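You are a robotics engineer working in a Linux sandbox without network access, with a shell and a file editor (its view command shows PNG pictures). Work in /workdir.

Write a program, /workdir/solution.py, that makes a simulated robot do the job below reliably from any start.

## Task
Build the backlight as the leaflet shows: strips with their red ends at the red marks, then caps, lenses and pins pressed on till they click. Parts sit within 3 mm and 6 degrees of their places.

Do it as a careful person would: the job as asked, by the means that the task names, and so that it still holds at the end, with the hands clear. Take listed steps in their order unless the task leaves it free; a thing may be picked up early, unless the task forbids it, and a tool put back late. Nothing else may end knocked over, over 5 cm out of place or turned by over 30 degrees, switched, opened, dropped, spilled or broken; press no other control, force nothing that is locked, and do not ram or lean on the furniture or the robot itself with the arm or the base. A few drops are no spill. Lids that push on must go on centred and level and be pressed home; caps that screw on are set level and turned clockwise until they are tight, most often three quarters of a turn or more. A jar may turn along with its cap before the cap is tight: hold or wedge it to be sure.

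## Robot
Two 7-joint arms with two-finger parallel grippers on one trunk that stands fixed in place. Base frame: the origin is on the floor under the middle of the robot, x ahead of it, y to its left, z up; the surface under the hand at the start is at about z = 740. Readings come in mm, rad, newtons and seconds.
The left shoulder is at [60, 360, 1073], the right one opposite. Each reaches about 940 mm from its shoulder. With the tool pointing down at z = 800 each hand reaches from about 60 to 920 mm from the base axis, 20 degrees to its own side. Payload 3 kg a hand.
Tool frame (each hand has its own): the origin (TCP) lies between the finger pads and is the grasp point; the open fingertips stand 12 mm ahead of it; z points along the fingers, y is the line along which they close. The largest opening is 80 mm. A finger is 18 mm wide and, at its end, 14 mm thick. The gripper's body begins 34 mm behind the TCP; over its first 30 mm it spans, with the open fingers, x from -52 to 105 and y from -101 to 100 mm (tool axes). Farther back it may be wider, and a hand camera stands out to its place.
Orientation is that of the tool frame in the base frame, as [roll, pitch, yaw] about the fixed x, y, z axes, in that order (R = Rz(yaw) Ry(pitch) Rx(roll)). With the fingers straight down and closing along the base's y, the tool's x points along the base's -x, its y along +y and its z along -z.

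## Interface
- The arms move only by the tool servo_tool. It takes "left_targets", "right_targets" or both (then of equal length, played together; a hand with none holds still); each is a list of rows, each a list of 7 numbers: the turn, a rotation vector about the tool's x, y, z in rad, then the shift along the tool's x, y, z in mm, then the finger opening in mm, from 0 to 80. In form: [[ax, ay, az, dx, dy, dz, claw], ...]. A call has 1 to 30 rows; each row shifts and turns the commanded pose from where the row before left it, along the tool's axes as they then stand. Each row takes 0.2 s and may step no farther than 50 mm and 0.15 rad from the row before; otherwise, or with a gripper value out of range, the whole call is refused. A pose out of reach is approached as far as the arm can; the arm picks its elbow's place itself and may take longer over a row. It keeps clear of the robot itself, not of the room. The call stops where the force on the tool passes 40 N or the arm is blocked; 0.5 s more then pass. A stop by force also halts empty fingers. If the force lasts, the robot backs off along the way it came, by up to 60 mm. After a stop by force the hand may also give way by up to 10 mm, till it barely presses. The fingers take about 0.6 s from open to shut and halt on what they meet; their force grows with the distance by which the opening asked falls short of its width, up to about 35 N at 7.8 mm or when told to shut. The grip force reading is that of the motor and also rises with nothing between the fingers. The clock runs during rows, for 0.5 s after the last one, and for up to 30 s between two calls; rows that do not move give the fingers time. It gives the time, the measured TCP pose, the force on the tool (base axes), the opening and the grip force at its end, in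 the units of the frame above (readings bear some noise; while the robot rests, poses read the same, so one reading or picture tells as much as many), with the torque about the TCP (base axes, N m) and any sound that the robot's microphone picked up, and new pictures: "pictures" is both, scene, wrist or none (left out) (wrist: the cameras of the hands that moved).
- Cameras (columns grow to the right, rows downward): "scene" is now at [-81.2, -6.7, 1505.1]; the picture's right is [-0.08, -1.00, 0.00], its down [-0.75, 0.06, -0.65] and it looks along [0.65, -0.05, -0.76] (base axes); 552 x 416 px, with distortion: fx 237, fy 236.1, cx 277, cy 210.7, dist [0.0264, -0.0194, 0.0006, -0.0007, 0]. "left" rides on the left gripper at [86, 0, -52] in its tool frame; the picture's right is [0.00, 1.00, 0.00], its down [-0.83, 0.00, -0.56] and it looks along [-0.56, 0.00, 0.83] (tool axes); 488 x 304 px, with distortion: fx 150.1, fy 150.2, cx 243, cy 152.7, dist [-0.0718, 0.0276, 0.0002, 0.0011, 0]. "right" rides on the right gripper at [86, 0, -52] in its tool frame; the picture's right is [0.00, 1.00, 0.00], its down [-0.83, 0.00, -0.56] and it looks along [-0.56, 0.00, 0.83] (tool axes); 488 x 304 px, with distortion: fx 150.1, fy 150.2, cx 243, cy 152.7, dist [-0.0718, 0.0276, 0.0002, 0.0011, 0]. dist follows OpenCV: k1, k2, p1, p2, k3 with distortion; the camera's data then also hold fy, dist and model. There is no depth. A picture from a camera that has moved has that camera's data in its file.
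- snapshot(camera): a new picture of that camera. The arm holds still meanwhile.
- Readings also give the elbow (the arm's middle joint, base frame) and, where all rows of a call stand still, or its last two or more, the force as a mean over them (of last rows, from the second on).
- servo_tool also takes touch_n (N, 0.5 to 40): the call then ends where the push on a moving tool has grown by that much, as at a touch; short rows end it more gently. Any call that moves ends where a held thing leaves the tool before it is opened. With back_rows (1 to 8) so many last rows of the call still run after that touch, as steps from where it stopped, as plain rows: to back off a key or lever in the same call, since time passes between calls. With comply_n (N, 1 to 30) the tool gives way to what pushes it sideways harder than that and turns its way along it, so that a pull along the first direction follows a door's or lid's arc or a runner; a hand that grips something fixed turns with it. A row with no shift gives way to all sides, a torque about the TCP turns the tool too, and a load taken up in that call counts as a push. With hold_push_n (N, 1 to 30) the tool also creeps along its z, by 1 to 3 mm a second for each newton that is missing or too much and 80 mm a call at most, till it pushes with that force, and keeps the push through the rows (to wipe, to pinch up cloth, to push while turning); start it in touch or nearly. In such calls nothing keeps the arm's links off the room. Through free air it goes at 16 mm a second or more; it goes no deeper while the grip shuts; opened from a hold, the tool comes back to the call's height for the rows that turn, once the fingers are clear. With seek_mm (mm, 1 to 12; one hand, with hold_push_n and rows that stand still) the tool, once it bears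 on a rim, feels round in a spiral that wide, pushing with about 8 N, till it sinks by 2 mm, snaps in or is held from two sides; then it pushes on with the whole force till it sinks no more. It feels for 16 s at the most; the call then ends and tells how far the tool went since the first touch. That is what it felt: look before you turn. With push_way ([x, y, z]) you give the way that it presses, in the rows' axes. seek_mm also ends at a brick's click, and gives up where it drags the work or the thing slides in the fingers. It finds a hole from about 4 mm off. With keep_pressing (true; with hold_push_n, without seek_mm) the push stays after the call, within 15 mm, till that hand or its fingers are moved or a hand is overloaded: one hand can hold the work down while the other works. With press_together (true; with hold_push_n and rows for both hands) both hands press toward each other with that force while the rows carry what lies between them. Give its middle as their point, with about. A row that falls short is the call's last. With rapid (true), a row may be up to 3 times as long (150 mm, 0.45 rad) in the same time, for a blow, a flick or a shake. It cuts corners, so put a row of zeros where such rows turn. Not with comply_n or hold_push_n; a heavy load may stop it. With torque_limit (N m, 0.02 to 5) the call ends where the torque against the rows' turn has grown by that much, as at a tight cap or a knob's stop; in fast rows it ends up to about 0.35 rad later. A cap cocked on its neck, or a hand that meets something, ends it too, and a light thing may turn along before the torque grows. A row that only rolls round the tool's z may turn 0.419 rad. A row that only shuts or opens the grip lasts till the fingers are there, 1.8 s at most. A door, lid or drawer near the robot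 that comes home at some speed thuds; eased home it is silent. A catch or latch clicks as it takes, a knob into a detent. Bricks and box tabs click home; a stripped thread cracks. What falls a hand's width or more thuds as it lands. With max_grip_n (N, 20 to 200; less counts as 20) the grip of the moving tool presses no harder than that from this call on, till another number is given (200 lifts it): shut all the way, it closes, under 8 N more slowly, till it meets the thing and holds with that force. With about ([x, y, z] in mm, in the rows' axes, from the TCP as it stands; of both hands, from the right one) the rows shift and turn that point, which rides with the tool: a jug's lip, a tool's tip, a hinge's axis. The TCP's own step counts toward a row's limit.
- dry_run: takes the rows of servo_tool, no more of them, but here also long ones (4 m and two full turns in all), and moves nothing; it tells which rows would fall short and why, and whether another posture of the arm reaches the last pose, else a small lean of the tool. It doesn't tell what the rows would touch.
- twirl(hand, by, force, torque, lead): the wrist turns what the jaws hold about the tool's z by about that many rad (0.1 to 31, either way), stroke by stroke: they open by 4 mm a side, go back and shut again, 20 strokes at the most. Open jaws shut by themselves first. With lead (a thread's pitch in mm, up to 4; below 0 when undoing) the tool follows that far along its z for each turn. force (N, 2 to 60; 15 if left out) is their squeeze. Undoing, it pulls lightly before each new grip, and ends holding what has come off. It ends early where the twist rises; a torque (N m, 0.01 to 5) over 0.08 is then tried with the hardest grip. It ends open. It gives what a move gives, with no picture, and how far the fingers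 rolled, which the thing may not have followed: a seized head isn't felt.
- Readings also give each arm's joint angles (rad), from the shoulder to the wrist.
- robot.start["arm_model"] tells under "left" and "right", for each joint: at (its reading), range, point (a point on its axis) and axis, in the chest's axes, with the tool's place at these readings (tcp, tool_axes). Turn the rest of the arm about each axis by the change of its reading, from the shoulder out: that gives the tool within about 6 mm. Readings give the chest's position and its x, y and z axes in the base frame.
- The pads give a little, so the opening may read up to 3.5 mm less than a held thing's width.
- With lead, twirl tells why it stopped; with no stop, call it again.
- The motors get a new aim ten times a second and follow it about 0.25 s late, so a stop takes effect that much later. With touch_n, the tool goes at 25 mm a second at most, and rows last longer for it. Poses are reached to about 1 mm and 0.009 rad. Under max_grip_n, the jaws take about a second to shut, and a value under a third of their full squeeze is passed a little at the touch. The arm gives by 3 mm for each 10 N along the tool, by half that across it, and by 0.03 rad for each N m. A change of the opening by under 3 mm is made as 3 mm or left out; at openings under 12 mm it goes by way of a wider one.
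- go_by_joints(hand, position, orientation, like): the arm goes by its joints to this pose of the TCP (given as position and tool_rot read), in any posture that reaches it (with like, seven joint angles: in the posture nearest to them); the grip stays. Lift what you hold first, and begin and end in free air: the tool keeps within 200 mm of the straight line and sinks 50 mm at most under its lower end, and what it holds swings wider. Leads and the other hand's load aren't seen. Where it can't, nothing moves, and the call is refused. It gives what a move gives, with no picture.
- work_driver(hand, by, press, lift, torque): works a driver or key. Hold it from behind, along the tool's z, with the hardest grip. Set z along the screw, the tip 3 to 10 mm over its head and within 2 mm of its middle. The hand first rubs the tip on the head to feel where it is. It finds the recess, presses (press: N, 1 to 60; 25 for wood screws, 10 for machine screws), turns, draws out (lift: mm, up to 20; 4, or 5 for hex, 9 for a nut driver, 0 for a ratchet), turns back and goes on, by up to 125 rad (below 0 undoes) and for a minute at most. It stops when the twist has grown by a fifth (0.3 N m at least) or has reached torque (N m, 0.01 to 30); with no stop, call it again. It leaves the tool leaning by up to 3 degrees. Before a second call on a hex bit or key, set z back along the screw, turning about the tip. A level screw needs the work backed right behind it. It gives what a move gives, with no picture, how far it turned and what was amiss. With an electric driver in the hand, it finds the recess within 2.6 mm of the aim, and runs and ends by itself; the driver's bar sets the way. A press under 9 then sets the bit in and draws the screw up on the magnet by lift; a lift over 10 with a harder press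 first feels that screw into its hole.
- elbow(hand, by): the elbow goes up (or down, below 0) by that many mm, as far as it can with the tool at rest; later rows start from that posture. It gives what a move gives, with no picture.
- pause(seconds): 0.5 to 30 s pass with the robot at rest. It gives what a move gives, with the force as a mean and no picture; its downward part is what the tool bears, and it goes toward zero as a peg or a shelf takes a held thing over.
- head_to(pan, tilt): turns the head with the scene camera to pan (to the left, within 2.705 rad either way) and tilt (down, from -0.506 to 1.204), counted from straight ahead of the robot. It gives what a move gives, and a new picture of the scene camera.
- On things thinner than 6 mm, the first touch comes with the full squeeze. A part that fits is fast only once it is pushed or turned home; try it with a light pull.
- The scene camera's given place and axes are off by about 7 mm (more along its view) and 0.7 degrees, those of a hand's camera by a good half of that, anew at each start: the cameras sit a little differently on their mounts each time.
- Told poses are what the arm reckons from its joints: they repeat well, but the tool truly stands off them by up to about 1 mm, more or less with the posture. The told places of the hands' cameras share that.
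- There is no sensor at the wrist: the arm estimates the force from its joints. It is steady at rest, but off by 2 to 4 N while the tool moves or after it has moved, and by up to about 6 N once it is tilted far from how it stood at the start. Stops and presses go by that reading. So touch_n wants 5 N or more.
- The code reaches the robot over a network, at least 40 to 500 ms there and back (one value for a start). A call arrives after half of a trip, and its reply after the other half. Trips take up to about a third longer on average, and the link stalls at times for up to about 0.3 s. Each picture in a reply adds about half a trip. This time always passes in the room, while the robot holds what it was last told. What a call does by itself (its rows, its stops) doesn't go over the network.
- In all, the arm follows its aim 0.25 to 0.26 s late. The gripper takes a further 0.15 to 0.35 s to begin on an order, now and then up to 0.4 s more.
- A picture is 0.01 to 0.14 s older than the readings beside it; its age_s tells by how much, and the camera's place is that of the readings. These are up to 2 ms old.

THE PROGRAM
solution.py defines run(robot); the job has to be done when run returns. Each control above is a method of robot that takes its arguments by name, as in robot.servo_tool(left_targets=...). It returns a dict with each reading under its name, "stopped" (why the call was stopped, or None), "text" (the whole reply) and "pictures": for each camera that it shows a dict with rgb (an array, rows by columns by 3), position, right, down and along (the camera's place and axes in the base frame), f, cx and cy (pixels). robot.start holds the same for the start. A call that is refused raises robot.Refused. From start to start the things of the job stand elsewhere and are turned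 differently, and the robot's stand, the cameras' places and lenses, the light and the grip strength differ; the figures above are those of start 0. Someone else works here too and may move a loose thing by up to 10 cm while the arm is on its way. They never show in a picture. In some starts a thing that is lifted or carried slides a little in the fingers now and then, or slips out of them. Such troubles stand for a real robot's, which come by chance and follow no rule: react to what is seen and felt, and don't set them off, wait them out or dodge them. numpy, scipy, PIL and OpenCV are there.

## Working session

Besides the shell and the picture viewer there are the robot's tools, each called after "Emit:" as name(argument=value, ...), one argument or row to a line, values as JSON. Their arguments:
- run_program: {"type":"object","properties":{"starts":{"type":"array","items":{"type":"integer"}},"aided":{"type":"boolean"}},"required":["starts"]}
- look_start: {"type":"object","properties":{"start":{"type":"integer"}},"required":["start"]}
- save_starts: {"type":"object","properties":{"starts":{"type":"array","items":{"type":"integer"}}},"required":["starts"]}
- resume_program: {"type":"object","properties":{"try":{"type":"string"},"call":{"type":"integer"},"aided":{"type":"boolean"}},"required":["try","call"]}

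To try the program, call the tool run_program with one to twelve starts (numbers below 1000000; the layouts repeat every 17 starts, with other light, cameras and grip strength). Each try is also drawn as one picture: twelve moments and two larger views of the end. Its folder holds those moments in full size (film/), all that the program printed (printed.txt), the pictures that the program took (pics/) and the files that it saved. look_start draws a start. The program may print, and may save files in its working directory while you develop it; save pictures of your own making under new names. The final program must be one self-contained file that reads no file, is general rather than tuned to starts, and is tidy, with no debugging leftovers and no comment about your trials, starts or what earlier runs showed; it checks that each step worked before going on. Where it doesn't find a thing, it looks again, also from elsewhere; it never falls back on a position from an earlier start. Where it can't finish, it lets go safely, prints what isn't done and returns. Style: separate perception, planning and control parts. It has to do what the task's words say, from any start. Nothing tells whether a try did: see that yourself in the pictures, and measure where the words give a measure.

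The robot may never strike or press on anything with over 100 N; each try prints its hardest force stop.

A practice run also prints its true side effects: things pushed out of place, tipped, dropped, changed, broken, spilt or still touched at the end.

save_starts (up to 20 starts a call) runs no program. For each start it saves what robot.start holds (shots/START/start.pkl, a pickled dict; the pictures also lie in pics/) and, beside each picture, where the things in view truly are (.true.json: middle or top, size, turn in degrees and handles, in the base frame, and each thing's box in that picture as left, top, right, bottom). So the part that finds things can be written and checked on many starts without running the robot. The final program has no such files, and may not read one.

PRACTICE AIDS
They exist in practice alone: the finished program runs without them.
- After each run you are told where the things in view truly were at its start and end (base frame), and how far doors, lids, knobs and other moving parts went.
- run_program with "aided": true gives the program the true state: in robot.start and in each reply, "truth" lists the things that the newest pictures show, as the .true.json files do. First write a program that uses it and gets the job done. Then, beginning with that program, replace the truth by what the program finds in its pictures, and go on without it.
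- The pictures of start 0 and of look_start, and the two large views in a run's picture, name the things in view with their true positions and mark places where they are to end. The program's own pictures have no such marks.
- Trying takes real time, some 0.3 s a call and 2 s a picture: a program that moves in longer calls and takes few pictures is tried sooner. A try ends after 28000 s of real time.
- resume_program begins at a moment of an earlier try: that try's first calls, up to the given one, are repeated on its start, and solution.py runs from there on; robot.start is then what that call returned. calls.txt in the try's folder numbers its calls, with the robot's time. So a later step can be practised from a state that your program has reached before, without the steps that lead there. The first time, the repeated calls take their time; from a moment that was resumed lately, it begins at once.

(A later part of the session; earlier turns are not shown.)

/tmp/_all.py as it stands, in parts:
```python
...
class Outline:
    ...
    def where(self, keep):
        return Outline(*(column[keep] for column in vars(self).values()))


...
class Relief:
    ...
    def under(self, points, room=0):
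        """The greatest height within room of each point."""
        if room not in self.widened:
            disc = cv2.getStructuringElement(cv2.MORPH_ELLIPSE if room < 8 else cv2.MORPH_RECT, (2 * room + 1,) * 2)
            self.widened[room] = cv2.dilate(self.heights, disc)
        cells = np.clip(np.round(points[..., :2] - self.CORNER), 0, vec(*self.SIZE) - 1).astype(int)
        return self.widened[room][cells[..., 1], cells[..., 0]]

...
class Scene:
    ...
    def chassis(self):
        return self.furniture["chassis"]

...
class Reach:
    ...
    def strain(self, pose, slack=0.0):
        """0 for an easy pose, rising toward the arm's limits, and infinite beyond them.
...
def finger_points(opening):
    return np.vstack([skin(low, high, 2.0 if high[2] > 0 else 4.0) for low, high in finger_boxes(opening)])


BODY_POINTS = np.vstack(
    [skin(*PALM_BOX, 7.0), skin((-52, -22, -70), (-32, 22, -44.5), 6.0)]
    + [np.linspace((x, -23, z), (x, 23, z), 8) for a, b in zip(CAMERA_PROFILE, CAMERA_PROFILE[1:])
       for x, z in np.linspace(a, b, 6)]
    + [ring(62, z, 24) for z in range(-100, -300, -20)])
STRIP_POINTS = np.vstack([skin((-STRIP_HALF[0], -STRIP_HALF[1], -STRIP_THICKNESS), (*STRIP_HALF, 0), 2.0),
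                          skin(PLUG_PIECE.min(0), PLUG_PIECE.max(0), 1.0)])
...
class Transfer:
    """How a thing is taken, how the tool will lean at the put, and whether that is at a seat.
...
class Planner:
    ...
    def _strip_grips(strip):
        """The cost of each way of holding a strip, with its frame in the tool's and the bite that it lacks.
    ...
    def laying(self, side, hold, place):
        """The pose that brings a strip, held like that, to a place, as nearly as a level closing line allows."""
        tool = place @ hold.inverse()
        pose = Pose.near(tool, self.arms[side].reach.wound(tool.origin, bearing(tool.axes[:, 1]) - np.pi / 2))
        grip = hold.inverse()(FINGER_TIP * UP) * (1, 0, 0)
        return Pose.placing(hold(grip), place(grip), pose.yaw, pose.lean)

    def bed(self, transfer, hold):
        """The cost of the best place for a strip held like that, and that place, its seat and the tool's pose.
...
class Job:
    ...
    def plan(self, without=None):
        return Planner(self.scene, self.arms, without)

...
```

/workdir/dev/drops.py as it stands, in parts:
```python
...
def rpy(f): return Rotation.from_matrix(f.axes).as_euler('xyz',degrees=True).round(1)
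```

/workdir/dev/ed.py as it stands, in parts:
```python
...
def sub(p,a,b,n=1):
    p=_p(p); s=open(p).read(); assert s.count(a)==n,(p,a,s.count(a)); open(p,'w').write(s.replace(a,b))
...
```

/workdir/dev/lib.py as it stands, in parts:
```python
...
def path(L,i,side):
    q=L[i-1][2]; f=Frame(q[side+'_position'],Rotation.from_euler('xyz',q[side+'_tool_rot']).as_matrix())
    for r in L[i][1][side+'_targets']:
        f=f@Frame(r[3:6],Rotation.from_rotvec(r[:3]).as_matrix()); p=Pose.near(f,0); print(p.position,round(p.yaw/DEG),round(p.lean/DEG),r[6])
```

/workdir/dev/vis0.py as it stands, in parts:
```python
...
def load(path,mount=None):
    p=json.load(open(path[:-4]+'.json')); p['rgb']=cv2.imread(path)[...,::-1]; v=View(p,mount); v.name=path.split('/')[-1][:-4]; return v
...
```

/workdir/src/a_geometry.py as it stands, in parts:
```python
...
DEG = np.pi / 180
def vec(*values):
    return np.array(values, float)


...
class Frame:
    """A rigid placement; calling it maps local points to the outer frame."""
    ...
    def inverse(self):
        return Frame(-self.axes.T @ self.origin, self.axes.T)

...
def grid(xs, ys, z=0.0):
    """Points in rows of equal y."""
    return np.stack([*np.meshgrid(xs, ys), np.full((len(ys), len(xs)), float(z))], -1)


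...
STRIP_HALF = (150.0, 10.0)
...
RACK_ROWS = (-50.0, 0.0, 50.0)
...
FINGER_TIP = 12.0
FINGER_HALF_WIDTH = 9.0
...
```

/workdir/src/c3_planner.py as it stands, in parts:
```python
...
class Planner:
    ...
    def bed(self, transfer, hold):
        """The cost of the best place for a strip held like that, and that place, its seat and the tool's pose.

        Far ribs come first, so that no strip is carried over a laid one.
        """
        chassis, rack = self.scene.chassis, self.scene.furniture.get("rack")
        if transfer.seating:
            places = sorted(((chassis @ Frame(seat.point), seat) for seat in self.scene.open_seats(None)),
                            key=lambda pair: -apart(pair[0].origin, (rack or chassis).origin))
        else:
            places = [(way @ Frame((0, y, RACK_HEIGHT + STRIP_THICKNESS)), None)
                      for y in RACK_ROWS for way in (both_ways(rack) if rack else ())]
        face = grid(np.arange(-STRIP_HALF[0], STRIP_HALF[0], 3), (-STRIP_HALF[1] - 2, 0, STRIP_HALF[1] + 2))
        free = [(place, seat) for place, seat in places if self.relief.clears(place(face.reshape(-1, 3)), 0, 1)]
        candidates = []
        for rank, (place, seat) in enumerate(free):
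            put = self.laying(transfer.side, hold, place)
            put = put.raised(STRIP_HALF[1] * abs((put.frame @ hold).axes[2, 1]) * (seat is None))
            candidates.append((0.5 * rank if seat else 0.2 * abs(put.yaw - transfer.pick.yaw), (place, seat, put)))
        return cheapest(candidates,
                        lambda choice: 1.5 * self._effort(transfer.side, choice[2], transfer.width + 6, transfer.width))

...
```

```bash
cd /workdir; cat dev/xj.py dev/xdrop.py dev/mk.sh; sed -n 1,60p dev/lib.py
```

```text
_DETAIL=[]; _STATES={}; CAP_CLOCK=2400
_LAY={0:(563,-34),1:(501,-53),2:(694,-14),3:(607,89),4:(641,-55),5:(614,-8),6:(570,-6),7:(532,-157),8:(620,20),9:(608,-80),10:(654,39),11:(636,-151),12:(583,1),13:(619,-9),14:(694,-2),15:(612,7),16:(713,-3)}
class _Stop(BaseException): pass
def _f(p): return f'({p.position[0]:.0f},{p.position[1]:.0f},{p.position[2]:.1f} y{p.yaw/DEG:.0f} l{p.lean/DEG:.0f})'
def _p(p): return 'gone' if p is None else f'{p.kind.name}{p.centre.round(1)} t{p.tilt/DEG:.0f} y{wrap(p.yaw)/DEG:.0f} q{p.quality:.2f}'
def _wrap(cls,name,after=None,before=None):
    f=getattr(cls,name)
    def g(self,*a,**k):
        if before: before(self,*a,**k)
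        r=f(self,*a,**k)
        if after: after(self,r,*a,**k)
        return r
    setattr(cls,name,g)
def _layout(rec):
    c=[t for t in rec.start.get('truth') or [] if 'chassis' in t['name']]
    return min(_LAY,key=lambda s:apart(_LAY[s],c[0]['centre'])) if c else None
class _P(_pickle.Pickler):
    def persistent_id(s,o): return 'robot' if isinstance(o,Recorder) else o.name if isinstance(o,Kind) else None
def _dump(job):
    import io
    b=io.BytesIO(); keep=[a.reading for a in job.arms.values()]
    for a in job.arms.values(): a.reading={k:v for k,v in a.reading.items() if k not in('pictures','truth')}
    _P(b).dump(job)
    for a,r in zip(job.arms.values(),keep): a.reading=r
    return b.getvalue()
def _load(data,rec):
    import io
    class U(_pickle.Unpickler):
        def persistent_load(s,i): return rec if i=='robot' else {'cap':CAP,'lens':LENS,'pin':PIN}[i]
    return U(io.BytesIO(data)).load()
def instrument(rec,job):
    import builtins
    def log(*a):
        _DETAIL.append(f'[{rec.n}|{rec.last.get("clock")}] '+' '.join(map(str,a)))
    rec.say=log
    globals()['TROUBLES']=(Setback,)
    def loud(*a): builtins.print(f'[{rec.n}|{rec.last.get("clock"):.0f}]',*[str(x).replace('Trying again: ','')[:110] if 'Traceback' not in str(x) else x for x in a]); log('!!',*a)
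    globals()['print']=loud
    def near(p):
        T=[t for t in rec.truth or [] if t['name'].split()[-1] in ('cap','lens','pin')]
        if not T or p is None: return ''
        t=min(T,key=lambda t:np.linalg.norm(t['centre']-p.centre)); return f"T {t['name'].split()[-1]} d{(t['centre']-p.centre).round(1)} t{t['tilt']} y{t['yaw']}"
    def surveyed(s,r,views):
        log('SURVEY',round(s.table,1),{n[:3]:(*f.origin[:2].round().astype(int).tolist(),round(f.yaw/DEG)) for n,f in s.furniture.items()},'strips',len(s.strips),{k.name:len(s.loose(k)) for k in (CAP,LENS,PIN)},*[_p(p) for p in s.parts if s.over_chassis(p.centre) or p.quality<0.7])
    def check(s,*a,**k):
        if rec.last.get('clock',0)>rec.cap: raise _Stop()
    rec.cap=rec.last.get('clock',0)+CAP_CLOCK
    _wrap(Job,'advance',before=lambda s,k: (_STATES.__setitem__(rec.n,_dump(s)),log('ADVANCE',k and k.name),check(s)))
    _wrap(Job,'take_stock',before=check)
    _wrap(Scene,'survey',surveyed)
    _wrap(Scene,'track_chassis',lambda s,r,*v: log('  chassis',r and (r.origin.round(1),round(r.yaw/DEG,2))))
    _wrap(Scene,'shows_filled',lambda s,r,v,seat: r or log('  filled?',seat,r))
    _wrap(Job,'inspect',lambda s,r,arm,part: log('INSPECT',arm.side,_p(r[0]),near(r[0] or part)))
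    _wrap(Job,'examine',lambda s,r,views,part: log('  examine',len(views),_p(r),'q',rec.q,near(r)))
    _wrap(Scene,'identify',lambda s,r,*a: setattr(rec,'q',[round(float(x.part.quality),2) for x in r]))
    sih=strip_in_hand
    def sih2(view,hold):
        r=sih(view,hold); log('  in hand',r and ((hold.inverse()@r).origin.round(1),(Rotation.from_matrix((hold.inverse()@r).axes).as_rotvec()/DEG).round(1))); return r
    globals()['strip_in_hand']=sih2
    def lowered(s,r,goal,beyond=0,**k):
        log('  lower',s.side,_f(goal),'over',round(r,1),'xy',(s.tool.origin-goal.position)[:2].round(1),'yaw',round((Pose.near(s.tool,goal.yaw).yaw-goal.yaw)/DEG,2),'F',s.force,'touch' if s.reading['stopped'] else '','CLICK'*s.clicked); s.goal=goal
    _wrap(Arm,'lower',lowered)
    _wrap(Arm,'take',lambda s,r,part,tr: log('  grip',s.opening,(s.load.hold if part else s.load.hold.inverse()).origin.round(1),'seating' if tr.seating else f'put lean {tr.put_lean/DEG:.0f}'))
    st=lambda s: f'F{s.force} over {s.height_over(s.goal):.1f} xy {(s.tool.origin-s.goal.position)[:2].round(1)}'
    mv=Arm.move
    def move(s,*a,**k):
        r=mv(s,*a,**k)
        if getattr(s,'trace',None) is not None: s.trace.append(f"{s.force[2]:.0f}/{np.hypot(*s.force[:2]):.0f}@{s.height_over(s.goal):.1f}"+'!'*s.clicked+'#'*bool(r))
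        return r
    Arm.move=move
    def pressed(s,r,f,floor):
        if s.trace: log('  PRESS',f,*s.trace,'xy',(s.tool.origin-s.goal.position)[:2].round(1),'op',s.opening)
        s.trace=None
    _wrap(Arm,'press',pressed,lambda s,*a: setattr(s,'trace',[]))
    _wrap(Arm,'drag',lambda s,r,a,b: log('  DRAG',_f(a),b.round(),s.claw))
    _wrap(Job,'lift_out',lambda s,r,arm,ch: log('  LIFTED OUT',bool(ch)))
    _wrap(Job,'press_home',lambda s,r,p: r and log('PRESSED HOME'))
    _wrap(Job,'press_from_above',before=lambda s,*a: log('  FROM ABOVE'))
    _wrap(Job,'seat_part',lambda s,r,arm: log('SEATED',sum(x.filled for x in s.scene.seats)))
    _wrap(Job,'set_down',lambda s,r,arm: log('SET DOWN'))
    _wrap(Job,'lay_strip',lambda s,r,arm: log('LAID'))
def _resumed(rec):
    """the state saved at the moment that a resumed try begins with"""
    import glob
    if rec.start.get('clock',0)<1: return None
    run,call=open('/workdir/dev/resume.txt').read().split()
    job=_load(_pickle.load(open(glob.glob(f'/workdir/runs/{run}/states.pkl')[0],'rb'))[int(call)],rec); rec.n=int(call)
    for a in job.arms.values(): a.reading=rec.start
    vars(job.scene).setdefault('half_turned',None)
    return job
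def scenario(rec,job): job.build()
def experiment(rec):
    rec.verbose=False
    job=_resumed(rec) or Job(rec); instrument(rec,job)
    try:
        try: scenario(rec,job)
        finally: job.wind_up()
    except _Stop: print('clock cap')
    except Exception: _DETAIL.append(_tb.format_exc()); print('Traceback',_tb.format_exc()[-260:])
    open('detail.txt','w').write('\n'.join(_DETAIL)+'\n'); _pickle.dump(_STATES,open('states.pkl','wb'))

CAP_CLOCK=1500
def _strips(rec):
    return [t for t in rec.truth or [] if 'strip' in t['name']]
def _tell(rec,job,t):
    c=job.scene.chassis; p=c.inverse()(t['centre'])
    return f"({p[0]:.0f},{p[1]:.0f}) yaw {wrap(t['yaw']*DEG-c.yaw)/DEG:.0f} tilt {t['tilt']} z {t['foot_top_z'][0]-740:.0f}..{t['foot_top_z'][1]-740:.0f}"
def scenario(rec,job):
    rng=np.random.default_rng(int(abs(rec.start['left_position'][0]*10+rec.start['right_position'][1]*70))+SEED)
    lay=Job.lay_strip; count=[0]
    def dropping(s,arm):
        laid=3-len(s.scene.open_seats(None))
        if count[0]>=DROPS*(laid+1): return lay(s,arm)
        count[0]=max(count[0],DROPS*laid)+1
        _,choice=s.plan().rib(arm.side,arm.load.hold,arm.load.transfer.width)
        if choice is None: return lay(s,arm)
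        goal=choice[1].raised(50); route=s.way(arm,goal)
        steps=[q for a,b in zip([arm.pose]+route,route) if np.linalg.norm(a.position-b.position)+abs(a.yaw-b.yaw)>1e-3 for q in a.steps_to(b,47,.14)]
        over=[i for i,q in enumerate(steps) if s.scene.over_chassis(q.position,30) and i>0] or [len(steps)-1]
        k=int(rng.choice(over+[len(steps)+1])); hold=arm.load.hold
        arm.load=None; servo=rec.servo_tool; done=[0]
        def opened(**kw):
            rows=kw[arm.side+'_targets']
            for r in rows:
                if done[0]>=k: r[6]=50.
                done[0]+=1
            return servo(**kw)
        rec.servo_tool=opened
        try: arm.move(*steps,rest=5)
        finally: del rec.servo_tool
        arm.claw=50.
        arm.rise(40)
        arm.look(s.way(arm,s.plan().look(arm.side,s.scene.chassis.origin,260)[1]))
        want=steps[min(k,len(steps)-1)].frame(hold.origin)
        def laid_one(t): return t['tilt']<1 and any(apart(t['centre'],s.scene.chassis(x.point))<6 for x in s.scene.seats[:3] if x.filled)
        t=min([t for t in _strips(rec) if not laid_one(t)],key=lambda t:apart(t['centre'],want))
        print('DROP',count[0],_tell(rec,s,t))
        if EXTRA:
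            for slant,turn in ((0,90),(32,90),(32,-90)):
                yaws=t['yaw']*DEG+(turn+vec(0,-20,20,*([180] if slant==0 else [])))*DEG
                pose=s.plan().look(arm.side,vec(*t['centre']),170,slant*DEG,yaws)[1]
                if pose:
                    try: arm.look(s.way(arm,pose)); rec.say('EXTRA',slant,turn,t['centre'],t['yaw'],t['tilt'],t['foot_top_z'])
                    except Setback: pass
        s.take_stock()
        rec.say('FOUND',*[f"{(s.scene.chassis.inverse()@x).origin.round(1)} {Rotation.from_matrix((s.scene.chassis.inverse()@x).axes).as_euler('xyz',degrees=True).round(1)}" for x in s.scene.strips])
        s.advance(None)
    Job.lay_strip=dropping
    Job.STAGES=(None,)
    Job.persevere.__defaults__=(5,)
    job.build()
    for a in job.arms.values(): a.load or job.park(a)
    Job.wind_up=lambda s: print('END laid',3-len(s.scene.open_seats(None)))
SEED=0; DROPS=2; EXTRA=True
#!/bin/bash
# mk.sh [experiment files...] : builds solution.py with the harness
cd /workdir; cat src/*.py dev/harness.py "$@" > solution.py; python3 -m py_compile solution.py && echo built
import glob,pickle,json,sys,time
_src=''.join(open(f).read() for f in sorted(glob.glob('/workdir/src/*.py')))
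open('/tmp/_all.py','w').write(_src)
sys.path.insert(0,'/tmp')
from _all import *
import _all; sys.modules['solmod']=_all
np.set_printoptions(precision=2, suppress=True, linewidth=170)
def mkview(r,h,optics): return View(r['pictures'][h],optics,Frame(r[h+'_position'],Rotation.from_euler('xyz',r[h+'_tool_rot']).as_matrix()),r[h+'_opening'])
def truth(s):
    things={}
    for c in ('scene','left','right'):
        for t in json.load(open(f'/workdir/shots/{s}/pics/000_{c}.true.json'))['things']: things[(t['name'],tuple(t['centre']))]=t
    return list(things.values())
def draw(view,items,k=3,crop=None):
    im=cv2.resize(view.rgb.clip(0,255).astype(np.uint8),None,fx=k,fy=k,interpolation=cv2.INTER_CUBIC)
    for j,(frame,of) in enumerate(items):
        o=of(frame.inverse()(view.camera.origin)); P=frame(o.points)
        if not len(P): continue
        vis,found,n,off=view.find_edges(P,o,frame.axes,2); px=view.project(P)
        for p,a,b,d in zip(px,vis,found,off):
            if a: cv2.circle(im,tuple(((p+.5)*k*16).astype(int).tolist()),16,(0,255,0) if b and abs(d)<.7 else (255,0,255),-1,cv2.LINE_AA,4)
    if crop is not None:
        c=view.project(crop[0]); r=crop[1]
        im=cv2.getRectSubPix(im,(int(2*r*k),int(2*r*k)),tuple(((c+.5)*k).tolist()))
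    return im
def sheet(ims,cols,path='/workdir/v/a.png'):
    H=max(i.shape[0] for i in ims);W=max(i.shape[1] for i in ims)
    ims=[cv2.copyMakeBorder(i,0,H-i.shape[0],0,W-i.shape[1],0) for i in ims]
    while len(ims)%cols: ims.append(ims[0]*0)
    cv2.imwrite(path,np.vstack([np.hstack(ims[i:i+cols]) for i in range(0,len(ims),cols)])[...,::-1])
def loadlog(run):
    L=pickle.load(open(glob.glob(f'/workdir/runs/{run}*/log.pkl')[0],'rb'))
    for n,k,q in L:
        for p in q['pictures'].values():
            if isinstance(p['rgb'],bytes): p['rgb']=cv2.imdecode(np.frombuffer(p['rgb'],np.uint8),1)
    return L

def views(L,optics):
    out={}; last=None
    for i,(n,k,q) in enumerate(L):
        if 'clock' in q: last=q
        for h in ('left','right'):
            if h in q['pictures']: out[i,h]=mkview({**last,'pictures':q['pictures']},h,optics[h])
    return out
from scipy.optimize import least_squares
def dims(V,model,par,sig={},reaches=(3,2,1.5,1.5)):
    """model(p,view)->[(frame,outline)] with a point count that is stable under small changes"""
    names=list(par); x=np.array([par[n] for n in names],float); x0=x.copy(); S=np.array([sig.get(n,3.) for n in names])
    for reach in reaches:
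        J=[];M=[];G=[]
        for v in V:
            items=model(dict(zip(names,x)),v); alts=[model(dict(zip(names,x+1e-4*e)),v) for e in np.eye(len(x))]
            for j,(f,o) in enumerate(items):
                if not len(o.points) or any(len(a[j][1].points)!=len(o.points) for a in alts): continue
                P=f(o.points); vis,found,n,off=v.find_edges(P,o,f.axes,reach); b=v.project(P)
                J.append(np.array([((v.project(a[j][0](a[j][1].points))-b)*n).sum(1)*1e4 for a in alts]).T[found]); M.append(off[found])
        J=np.vstack(J);M=np.concatenate(M); d=np.zeros(len(x))
        for sc in (1.5,.8,.4,.4):
            w=1/(1+((M-J@d)/sc)**2)/.25; H=(J.T*w)@J+np.diag(1/S**2); d=np.linalg.solve(H,(J.T*w)@M-(x-x0)/S**2)
        x=x+d
```

```bash
cd /workdir; nproc; free -g | head -2; python3 - <<'E'
import sys; sys.path.insert(0,'/workdir/dev')
from ed import *
sub('c3_planner.py','''        face = grid(np.arange(-STRIP_HALF[0], STRIP_HALF[0], 3), (-STRIP_HALF[1] - 2, 0, STRIP_HALF[1] + 2))
''','''        face = grid(np.arange(-STRIP_HALF[0], STRIP_HALF[0], 3), STRIP_HALF[1] * vec(-1.2, -0.5, 0.5, 1.2))
''')
E
cat dev/ed.py; cd dev; time timeout 560 python3 d2.py 300 301 302 303
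```

```text
2
               total        used        free      shared  buff/cache   available
Mem:               3           0           3           0           0           3
def _p(p): return '/workdir/'+(p if '/' in p else 'src/'+p)
def sub(p,a,b,n=1):
    p=_p(p); s=open(p).read(); assert s.count(a)==n,(p,a,s.count(a)); open(p,'w').write(s.replace(a,b))
def between(p,a,b,new):
    p=_p(p); s=open(p).read(); i=s.index(a); j=s.index(b,i) if b else len(s); open(p,'w').write(s[:i]+new+s[j:])
300 DROP 5 (-7,80) yaw 22 tilt 10 z 4..36 [ 8.2 -3.7] right seat [64.  1.  6.] across lean 14 w20 o34 spare 0 0.2
300 DROP 6 (-4,65) yaw 11 tilt 10 z 6..28 [ 9.  -1.9] right seat [-18.    1.3   7.3] across lean 22 w20 o34 spare 1.5 0.3
301 DROP 1 (54,-19) yaw 7 tilt 13 z 4..34 [11.6 -3.3] right REST [45.   1.3  5.3] across lean 3 w20 o34 spare 0 0.1
301 DROP 2 (54,-19) yaw 7 tilt 13 z 4..34 [10.6 -3.4] right REST [-142.     4.1   15.4] along lean -9 w12 o26 spare 0 0.5
302 DROP 1 (36,-40) yaw 17 tilt 9 z 7..32 [ 8.  -2.6] left seat [0.  1.2 7.5] across lean 3 w20 o34 spare 1.5 0.1
302 DROP 2 (27,-48) yaw 13 tilt 11 z 6..32 NO TRANSFER [ 9.6 -2.6] 0.8
302 DROP 6 (80,75) yaw 15 tilt 3 z 10..31 [ 3.6 -2.1] left seat [-64.    0.5   6.9] across lean 12 w20 o34 spare 0 0.2
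303 DROP 2 (1,-45) yaw 0 tilt 25 z 4..21 NO TRANSFER [-23.4  -0.1] 0.1
303 DROP 3 (-1,-36) yaw -3 tilt 180 z 4..13 not found
real	0m5.047s
user	0m4.073s
sys	0m0.538s
```

```bash
cd /workdir/dev; time timeout 560 python3 d2.py 304 305 306 307 308 309 310 311
```

```text
304 DROP 3 (75,14) yaw 21 tilt 9 z 4..34 [ 9.  -3.4] left seat [18.   1.3  7.3] across lean 3 w20 o34 spare 1.5 0.3
304 DROP 4 (-3,-15) yaw -0 tilt 23 z 4..21 [22.5  0. ] right REST [-142.     5.7   12.6] across lean 0 w19 o33 spare 4 0.2
304 DROP 5 (143,71) yaw 39 tilt 19 z 13..38 [-17.8  -1.9] right REST [-18.   -1.6   4.1] across lean 2 w20 o34 spare 0 0.2
305 DROP 3 (8,-15) yaw 1 tilt 24 z 4..21 [25.2 -0.3] right REST [-142.   -0.   13.] along lean 25 w12 o26 spare 0 0.1
305 DROP 4 (-4,83) yaw -2 tilt 0 z 4..13 NO TRANSFER [-2.1 -0.4] 0.7
306 DROP 2 (16,-73) yaw -8 tilt 56 z 4..37 [-63.1   2.1] right REST [-142.    -2.1   14.4] along lean -53 w12 o26 spare 0 0.1
307 DROP 3 (40,-77) yaw -3 tilt 2 z 11..29 NO TRANSFER [-1.1 -1.7] 1.2
307 DROP 4 (39,-80) yaw -3 tilt 2 z 11..29 [-0.9 -1.7] left REST [-142.    -0.1   12.9] across lean 2 w14 o21.0 spare 0 0.9
307 DROP 5 (40,-129) yaw 1 tilt 0 z 0..9 [-0.8  0. ] left REST [-142.    0.   13.] along lean 1 w12 o26 spare 0 0.6
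308 DROP 5 (-172,-16) yaw -48 tilt 7 z 6..41 [ 4.9 -4.7] right seat [-100.     0.7    6.6] across lean 5 w20 o34 spare 0 0.2
309 DROP 1 (194,43) yaw 79 tilt 1 z 18..28 [2.2 0.3] left seat [-100.     0.3    7.1] across lean -0 w20 o34 spare 0 0.3
310 DROP 1 (-4,-46) yaw -0 tilt 23 z 4..21 NO TRANSFER [-23.   -0.1] 0.2
310 DROP 3 (-6,36) yaw -0 tilt 175 z -3..18 not found
real	0m10.375s
user	0m9.308s
sys	0m0.416s
```

```bash
cd /workdir/dev; cat > d3.py <<'E'
from drops import *
C=pickle.load(open('/tmp/dropcases.pkl','rb'))
for c in C:
    if not any(c['label'].startswith(a) for a in sys.argv[1:]): continue
    job=c['job']; sc=job.scene
    for a in job.arms.values(): a.load=None
    sc.strips,strip,sc.furniture,filled=pickle.load(open('/tmp/dropscene_%s_%d.pkl'%(c['run'],c['n']),'rb'))
    print(c['label'],[s.filled for s in sc.seats[:3]],[( (sc.chassis.inverse()@s).origin.round(1),rpy(sc.chassis.inverse()@s)) for s in sc.strips], 'chassis',sc.chassis.origin.round(),round(sc.chassis.yaw/DEG))
    P=job.plan(strip); n=0; res=[]
    for cost, hold, spare, square in P._strip_grips(strip):
        x, y, z = hold(STRIP_POINTS).T
        y = y[(abs(x) < FINGER_HALF_WIDTH) & (z < FINGER_TIP + 0.5) & (abs(y) < 25)]
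        hold, width = Frame((0, -(y.min() + y.max()) / 2, 0)) @ hold, round(np.ptp(y))
        for side in P.arms:
            pick=P.laying(side,hold,strip)
            st=P.arms[side].reach.strain(pick)
            if not np.isfinite(st): continue
            tool=pick.frame; body=tool(BODY_POINTS); below=P.relief.under(body,7)
            bm=(body[:,2]-below-np.where(below>P.relief.table+1,5,2)).min()
            f=tool(finger_points(width+2)); sm=(f[:,2]-P.relief.under(f,0)).min()
            f=tool(finger_points(width+7)); om=(f[:,2]-P.relief.under(f,1)).min()
            g=hold.inverse()
            res.append((min(bm,sm-.4,om-.4),side,g.origin.round(1),'along' if abs(g.axes[0,1])>.7 else 'across',round(pick.lean/DEG),width,spare,round(bm,1),round(sm,1),round(om,1),[round(float(P.bed(Transfer(side,pick,hold,width,width+7,pick.lean,s,spare),hold)[0]),1) for s in (True,False)]))
    res.sort(key=lambda r:-r[0])
    for r in res[:6]: print('  ',*r[1:])
E
python3 d3.py "302 DROP 2" "303 DROP 2" "305 DROP 4" "307 DROP 3" "310 DROP 1"
```

```text
302 DROP 2 (27,-48) yaw 13 tilt 11 z 6..32 [False, False, False] [(array([308.8,  70.1,  20.2]), array([ 0.6, -0.1, 93.3])), (array([258.9,  67.3,  20.3]), array([ 1. , -0.1, 93.3])), (array([ 28.1, -47.6,  16.6]), array([ 9.6, -2.6, 13.1]))] chassis [620. -10. 740.] -93
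   right [-142.    -2.1   18.4] along 20 12 4 25.0 8.1 8.1 [inf, inf]
   right [-142.    -2.1   18.4] along -20 12 4 25.0 8.1 8.1 [inf, inf]
   left [-45.    1.6   8.7] across -7 20 3 28.7 6.9 6.9 [0.0, inf]
   right [-45.    1.6   8.7] across -7 20 3 28.7 6.9 6.9 [inf, inf]
   right [-45.    1.6   8.7] across 7 20 3 28.7 6.9 6.9 [0.9, inf]
   left [100.    1.6   8.7] across 3 20 3 38.1 6.5 6.5 [0.0, inf]
303 DROP 2 (1,-45) yaw 0 tilt 25 z 4..21 [False, False, False] [(array([ 27.9, 128.4,  22. ]), array([  -0.1,    0.2, -140. ])), (array([ 47. , 244. ,  20.5]), array([  1.3,  -0. , 169.8])), (array([  1.4, -46.5,   9.9]), array([-23.4,  -0.1,  -0.2]))] chassis [693.  -3. 740.] -170
   left [-139.9   -6.4   13.6] across -10 19 4 27.2 0.4 0.4 [1.0, inf]
   left [-139.9   -6.4   13.6] across 10 19 4 27.2 0.4 0.4 [1.0, inf]
   left [-137.9   -6.8   14.5] across -20 19 4 21.2 0.4 0.4 [0.1, inf]
   left [-137.9   -6.8   14.5] across 20 19 4 21.2 0.4 0.4 [0.1, inf]
   left [-139.9   -5.6   11.8] across -10 19 2 25.2 -1.6 -1.6 [1.0, inf]
   left [-139.9   -5.6   11.8] across 10 19 2 25.2 -1.6 -1.6 [1.0, inf]
305 DROP 4 (-4,83) yaw -2 tilt 0 z 4..13 [True, False, False] [(array([  9.2, -13.1,  10.8]), array([19.2, -0.3,  0.9])), (array([-4.4, 83.1,  6.9]), array([-2.1, -0.4, -2.4]))] chassis [713.  -4. 740.] -94
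   left [-142.    -2.1   18.4] along 8 12 4 29.5 6.8 -8.9 [inf, inf]
   left [-142.    -4.1   19.4] along 18 12 4 19.8 6.0 -9.0 [inf, inf]
   left [-142.    -4.1   19.4] along -18 12 4 23.7 6.0 -9.0 [inf, inf]
   left [-142.    -2.1   16.4] along 8 12 2 27.5 4.8 -10.9 [inf, inf]
   left [-142.    -4.1   17.4] along 18 12 2 17.8 4.0 -11.0 [inf, inf]
   left [-142.    -4.1   17.4] along -18 12 2 21.7 4.0 -11.0 [inf, inf]
307 DROP 3 (40,-77) yaw -3 tilt 2 z 11..29 [False, False, True] [(array([ 116.9, -297.7,   20.2]), array([ -1. ,  -0.1, -11.2])), (array([ 40.3, -77.7,  16.9]), array([-1.1, -1.7, -3.4]))] chassis [501. -53. 740.] 11
   left [-139.9   -0.2   18.2] across -8 14 4 35.8 6.9 6.9 [0.0, inf]
   right [-139.9   -0.2   18.2] across -8 14 4 35.8 6.9 6.9 [1.0, inf]
   left [-139.9   -0.2   18.2] across 8 14 4 35.8 6.9 6.9 [0.0, inf]
   right [-139.9   -0.2   18.2] across 8 14 4 35.8 6.9 6.9 [1.0, inf]
   left [-137.9   -0.2   19.2] across -18 14 4 30.0 6.9 6.9 [0.0, inf]
   right [-137.9   -0.2   19.2] across -18 14 4 30.0 6.9 6.9 [0.0, inf]
310 DROP 1 (-4,-46) yaw -0 tilt 23 z 4..21 [False, False, False] [(array([259.6, 141.3,  20.2]), array([-1.4, -0.1, 92.4])), (array([309.6, 143.4,  20.3]), array([-1.7, -0.2, 92.4])), (array([ -4.2, -46.7,   9.2]), array([-23. ,  -0.1,  -0.4]))] chassis [641. -54. 740.] -96
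   left [-146.1   -6.7   14.6] across 20 19 4 23.6 1.6 0.9 [0.4, inf]
   left [-146.1   -6.7   14.6] across -20 19 4 28.1 1.6 0.9 [0.4, inf]
   right [-146.1   -6.7   14.6] across -20 19 4 28.1 1.6 0.9 [1.0, inf]
   left [-144.1   -6.3   13.7] across 10 19 4 28.6 0.6 0.3 [0.5, inf]
   left [-144.1   -6.3   13.7] across -10 19 4 28.6 0.6 0.3 [0.5, inf]
   right [-144.1   -6.3   13.7] across -10 19 4 28.6 0.6 0.3 [0.3, inf]
```

```bash
cd /workdir/dev; cat > d4.py <<'E'
from drops import *
C=pickle.load(open('/tmp/dropcases.pkl','rb'))
for c in C:
    if len(sys.argv)>1 and not any(c['label'].startswith(a) for a in sys.argv[1:]): continue
    job=c['job']; sc=job.scene
    sc.strips,strip,sc.furniture,filled=pickle.load(open('/tmp/dropscene_%s_%d.pkl'%(c['run'],c['n']),'rb'))
    if strip is None: continue
    P=job.plan(strip); rack=sc.furniture.get('rack')
    face = grid(np.arange(-STRIP_HALF[0], STRIP_HALF[0], 3), STRIP_HALF[1] * vec(-1.2, -0.5, 0.5, 1.2)).reshape(-1,3)
    print(c['label'][:10],'rack',rack and (rack.origin.round(),round(rack.yaw/DEG)), rack and [(rack.inverse()@s).origin.round() for s in sc.strips if s is not strip], rack and [round(float(((p:=(rack@Frame((0,y,20)))(face))[:,2]-P.relief.under(p)).min()),1) for y in RACK_ROWS])
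E
python3 d4.py; grep -n "def find_furniture" -A60 ../src/b2_chassis.py | head -120
```

```text
300 DROP 1 rack (array([ 665., -364.,  740.]), 3) [array([ -1., -50.,  20.]), array([-1.,  0., 20.])] [-6.9, -6.9, 2.0]
300 DROP 2 rack (array([ 664., -364.,  740.]), 3) [array([  1., -50.,  19.]), array([ 1.,  0., 20.])] [-6.1, -6.1, 2.0]
300 DROP 3 rack (array([ 664., -364.,  740.]), 3) [array([  1., -50.,  20.])] [-6.7, 2.0, -11.0]
300 DROP 4 rack (array([ 665., -363.,  740.]), 3) [array([ -1., -50.,  21.])] [-7.1, 2.0, 2.0]
300 DROP 5 rack (array([ 664., -363.,  740.]), 3) [] [-11.0, 2.0, 2.0]
300 DROP 6 rack (array([ 664., -364.,  740.]), 3) [] [-12.6, 2.0, -11.0]
301 DROP 1 rack (array([ 683., -249.,  740.]), 8) [array([ -0., -50.,  21.]), array([-0.,  0., 21.])] [-7.2, -7.2, 2.0]
301 DROP 2 rack (array([ 682., -249.,  740.]), 8) [array([  0., -50.,  20.]), array([-23., 196.,  19.])] [-6.8, 2.0, 2.0]
302 DROP 1 rack (array([ 675., -272.,  740.]), 1) [array([-1.,  0., 20.]), array([ -1., -50.,  21.])] [-6.8, -6.8, -11.0]
302 DROP 2 rack (array([ 674., -273.,  740.]), 0) [array([  0., -49.,  20.]), array([ 0.,  1., 20.])] [-6.6, -6.8, -11.0]
302 DROP 3 rack (array([ 674., -272.,  740.]), 1) [array([ -0., -50.,  21.])] [-6.9, 2.0, -11.0]
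302 DROP 4 rack (array([ 675., -272.,  740.]), 1) [array([ -2., -50.,  21.])] [-7.2, 2.0, 2.0]
302 DROP 5 rack (array([ 675., -272.,  740.]), 1) [] [-13.5, 2.0, 2.0]
302 DROP 6 rack (array([ 674., -272.,  740.]), 0) [] [2.0, -8.0, 2.0]
303 DROP 1 rack (array([ 689., -251.,  740.]), 0) [array([ -1., -50.,  21.]), array([-1., -0., 21.])] [-7.4, -7.5, -13.2]
303 DROP 2 rack (array([ 688., -252.,  740.]), 0) [array([ -1., 117.,  22.]), array([ 0., -0., 20.])] [-13.5, -9.3, -5.3]
303 DROP 4 rack (array([ 691., -253.,  740.]), 0) [] [-11.0, 2.0, 2.0]
304 DROP 1 rack (array([ 692., -279.,  741.]), 178) [array([ 1., 50., 20.]), array([ 1.,  0., 20.])] [-11.0, -6.6, -6.3]
304 DROP 2 rack (array([ 691., -280.,  741.]), 178) [array([ 0., -1., 20.]), array([ 0., 49., 20.])] [-11.0, -6.9, -6.6]
304 DROP 3 rack (array([ 692., -279.,  741.]), 178) [array([ 0., 50., 20.])] [-11.0, -8.0, -6.2]
304 DROP 4 rack (array([ 692., -279.,  741.]), 178) [array([ 1., 50., 20.])] [-13.4, 2.0, -6.4]
304 DROP 5 rack (array([ 692., -279.,  741.]), 178) [] [2.0, 2.0, -13.0]
305 DROP 1 rack (array([ 674., -273.,  741.]), 0) [array([ -0., -50.,  20.]), array([-1.,  0., 20.])] [-6.8, -6.8, -11.0]
305 DROP 2 rack (array([ 673., -273.,  741.]), 0) [array([  0., -49.,  20.]), array([ 0.,  1., 20.])] [-6.6, -6.6, -11.0]
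305 DROP 3 rack (array([ 674., -272.,  741.]), 0) [array([ -0., -50.,  20.])] [-6.5, 2.0, -8.0]
305 DROP 4 rack (array([ 674., -272.,  741.]), 0) [array([ 26., 260.,  11.])] [-14.8, 2.0, -11.0]
306 DROP 1 rack (array([ 673., -273.,  740.]), 0) [array([ -0., -50.,  21.]), array([-0.,  0., 20.])] [-7.2, -7.1, -11.0]
306 DROP 2 rack (array([ 672., -273.,  740.]), 0) [array([ -0., -49.,  20.]), array([-82., 207.,   8.])] [-7.0, 2.0, 2.0]
306 DROP 3 rack (array([ 673., -273.,  740.]), 0) [array([-74., 170.,  20.])] [-11.0, 2.0, -11.0]
306 DROP 4 rack (array([ 673., -272.,  740.]), 0) [array([-75., 170.,  19.])] [-13.5, 2.0, 2.0]
307 DROP 1 rack (array([ 674., -273.,  741.]), 0) [array([ -1., -50.,  20.]), array([-1.,  1., 20.])] [-6.7, -6.7, -11.0]
307 DROP 2 rack (array([ 673., -273.,  741.]), 0) [array([  0., -49.,  20.]), array([ 0.,  1., 21.])] [-7.0, -7.2, -11.0]
307 DROP 3 rack (array([ 673., -273.,  741.]), 0) [array([  0., -50.,  20.])] [-6.7, -11.0, -11.0]
307 DROP 4 rack (array([ 674., -272.,  741.]), 0) [array([ -1., -50.,  21.])] [-7.0, -13.3, 2.0]
307 DROP 5 rack (array([ 673., -273.,  741.]), 0) [array([-184.,  278.,   13.])] [-13.4, 2.0, 2.0]
307 DROP 6 rack (array([ 674., -272.,  741.]), 0) [array([-161.,  160.,   14.])] [-14.8, 2.0, 2.0]
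308 DROP 1 rack (array([ 673., -273.,  741.]), 0) [array([ -1., -50.,  21.]), array([-1.,  0., 20.])] [-6.9, -6.9, 2.0]
308 DROP 2 rack (array([ 673., -273.,  741.]), 0) [array([ 0.,  1., 20.]), array([  0., -49.,  20.])] [-6.4, -6.8, -2.9]
308 DROP 3 rack (array([ 673., -273.,  741.]), 0) [array([  0., -50.,  20.])] [-6.8, -11.0, -11.0]
308 DROP 4 rack (array([ 674., -274.,  741.]), 0) [array([ -1., -49.,  20.])] [-6.7, 2.0, -13.2]
308 DROP 5 rack (array([ 674., -273.,  741.]), 0) [] [-13.2, -7.1, 2.0]
308 DROP 6 rack (array([ 673., -273.,  741.]), 0) [] [2.0, -11.0, -11.0]
309 DROP 1 rack (array([ 674., -172.,  740.]), 0) [array([-1., -0., 21.]), array([ -1., -50.,  21.])] [-7.1, -7.1, 2.0]
309 DROP 2 rack (array([ 673., -172.,  741.]), 0) [array([ 0.,  0., 21.]), array([  0., -50.,  20.])] [-7.1, -7.2, 2.0]
309 DROP 3 rack (array([ 673., -172.,  741.]), 0) [array([  0., -50.,  21.])] [-7.1, 2.0, 2.0]
309 DROP 4 rack (array([ 674., -172.,  741.]), 180) [array([ 2., 50., 20.])] [2.0, 2.0, -6.9]
309 DROP 5 rack (array([ 673., -172.,  741.]), 0) [] [-11.0, 2.0, -11.0]
309 DROP 6 rack (array([ 673., -172.,  741.]), 0) [] [-13.0, 2.0, 2.0]
310 DROP 1 rack (array([ 756., -327.,  740.]), 177) [array([-0., -0., 20.]), array([-0., 50., 20.])] [2.0, -6.7, -6.8]
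310 DROP 2 rack (array([ 756., -327.,  740.]), 177) [array([ 0., 50., 20.]), array([ 177., -271.,   11.])] [2.0, 2.0, -5.9]
310 DROP 4 rack (array([ 756., -327.,  740.]), 177) [] [2.0, 2.0, -11.0]
311 DROP 1 rack (array([ 731., -287.,  740.]), 0) [array([-0., -0., 20.]), array([ -0., -50.,  20.])] [-6.6, -6.5, 2.0]
311 DROP 2 rack (array([ 732., -288.,  741.]), 0) [array([-1.,  1., 20.]), array([ -1., -49.,  20.])] [-6.3, -6.5, -13.2]
311 DROP 3 rack (array([ 732., -287.,  740.]), 0) [array([ -2., -50.,  20.])] [-6.4, 2.0, -11.0]
311 DROP 4 rack (array([ 730., -286.,  740.]), 0) [array([ -0., -50.,  21.])] [-6.9, 2.0, -13.4]
311 DROP 5 rack (array([ 732., -286.,  741.]), 0) [] [-7.2, 2.0, 2.0]
311 DROP 6 rack (array([ 732., -286.,  741.]), 0) [] [2.0, 2.0, 2.0]
156:def find_furniture(views, table):
157-    """Finds the chassis, the leaflet and what the parts are supplied on; returns their frames by name."""
158-    found = {"chassis": find_chassis(views, table)}
159-    low, trays = Overview(views, table), Overview(views, table + TRAY_HEIGHT)
160-    elsewhere = ~trays.covered_by(found["chassis"], CHASSIS_HALF, 4) if found["chassis"] else 1
161-    green, wood = trays.votes(is_table), trays.votes(is_wood)
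162-
163-    def lower_edge(x, y):
164-        along = abs(y) < LEAFLET_HALF_WIDTH
165-        beside = (abs(abs(y) - LEAFLET_HALF_WIDTH - 25) < 15) & (abs(x - 8) < 8)
166-        return along & (x > 3) & (x < 45), (along & (x < -4) & (x > -20)) | beside
167-
168-    score, x, y, yaw = low.best_match(-low.votes(is_table) * elsewhere * (low.points[..., 0] > 700), lower_edge,
169-                                      LEAFLET_HALF_WIDTH + 50, np.arange(-44, 45, 2) * DEG)
170-    if score > 1.2:
171-        found["leaflet"] = Frame.level((x, y, table), yaw)
172-        elsewhere = elsewhere & ~trays.covered_by(found["leaflet"] @ Frame((200, 0, 0)), (200, LEAFLET_HALF_WIDTH), 20)
173-    found["holder"] = trays.find_box(np.maximum(trays.votes(is_black), -green - 1) * elsewhere, HOLDER_HALF, table, 1.0)
174-    found["board"] = trays.find_box(wood * elsewhere, BOARD_HALF, table, 1.3)
175-    if found["board"]:
176-        elsewhere = elsewhere & ~trays.covered_by(found["board"], BOARD_HALF, 6)
177-    found["rack"] = trays.find_box(np.where(elsewhere, (wood - green) / 2, -1), RACK_HALF, table, 0.7)
178-    for name, outline_from in (("holder", holder_outline), ("board", top_edges(BOARD_HALF, TRAY_HEIGHT, PALE)),
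179-                               ("rack", top_edges(RACK_HALF, RACK_PLATE, NOT_GREEN))):
180-        if found[name]:
181-            found[name], _ = fit_level(views, outline_from, found[name], (4, 4, 0.01, 0.04), (3, 2, 2))
182-    if found["holder"]:
183-        found["holder"] = max(both_ways(found["holder"]), key=lambda way: sum(
184-            darkest_spot(view, hole)[0] ** 2 for view in views for hole in way(HOLDER_HOLES)))
185-    return {name: frame for name, frame in found.items() if frame}
186-
187-
188-def calibrate(views, chassis):
189-    """Learns a camera's mount error and colour cast from its views of the bare chassis.
190-
191-    Returns the chassis' frame as that arm sees it, or None if the views don't agree.
192-    """
193-    optics = views[0].optics
194-
195-    def place(values, view):
196-        return (view.camera @ Frame.nudge(values[4:]).inverse() @ view.told.inverse()
197-                @ slid(chassis)(values))
198-
199-    spread = (8, 8, 0.05, 0.03, 5, 5, 5, 0.01, 0.01, 0.01)
200-    rough = fit_outline(views, rim_outline, place, spread, (22, 18, 14, 10, 6, 4, 3))
201-    fine = fit_outline(views, chassis_outline, place, spread, (4, 3, 2, 2, 2), rough.values)
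202-    if rough.support < 0.7 or fine.support < 0.5:
203-        return None
204-    optics.mount, optics.calibrated = Frame.nudge(fine.values[4:]), True
205-    chassis = slid(chassis)(fine.values)
206-    floor = chassis(grid(range(-120, 121, 10), (-36, -24, 24, 36), FLOOR_HEIGHT))
207-    white = np.concatenate([view.colours(floor) for view in views])
208-    white = white[((white / optics.gain).max(1) < 250) & (white.min(1) > 120)]
209-    if len(white):
210-        optics.gain = optics.gain / np.median(white / white[:, 1:2], axis=0)
211-    return chassis
212-
213-
214-def strip_outline(_eye=None):
215-    x, y = STRIP_HALF
216-    return Outline.join(
```

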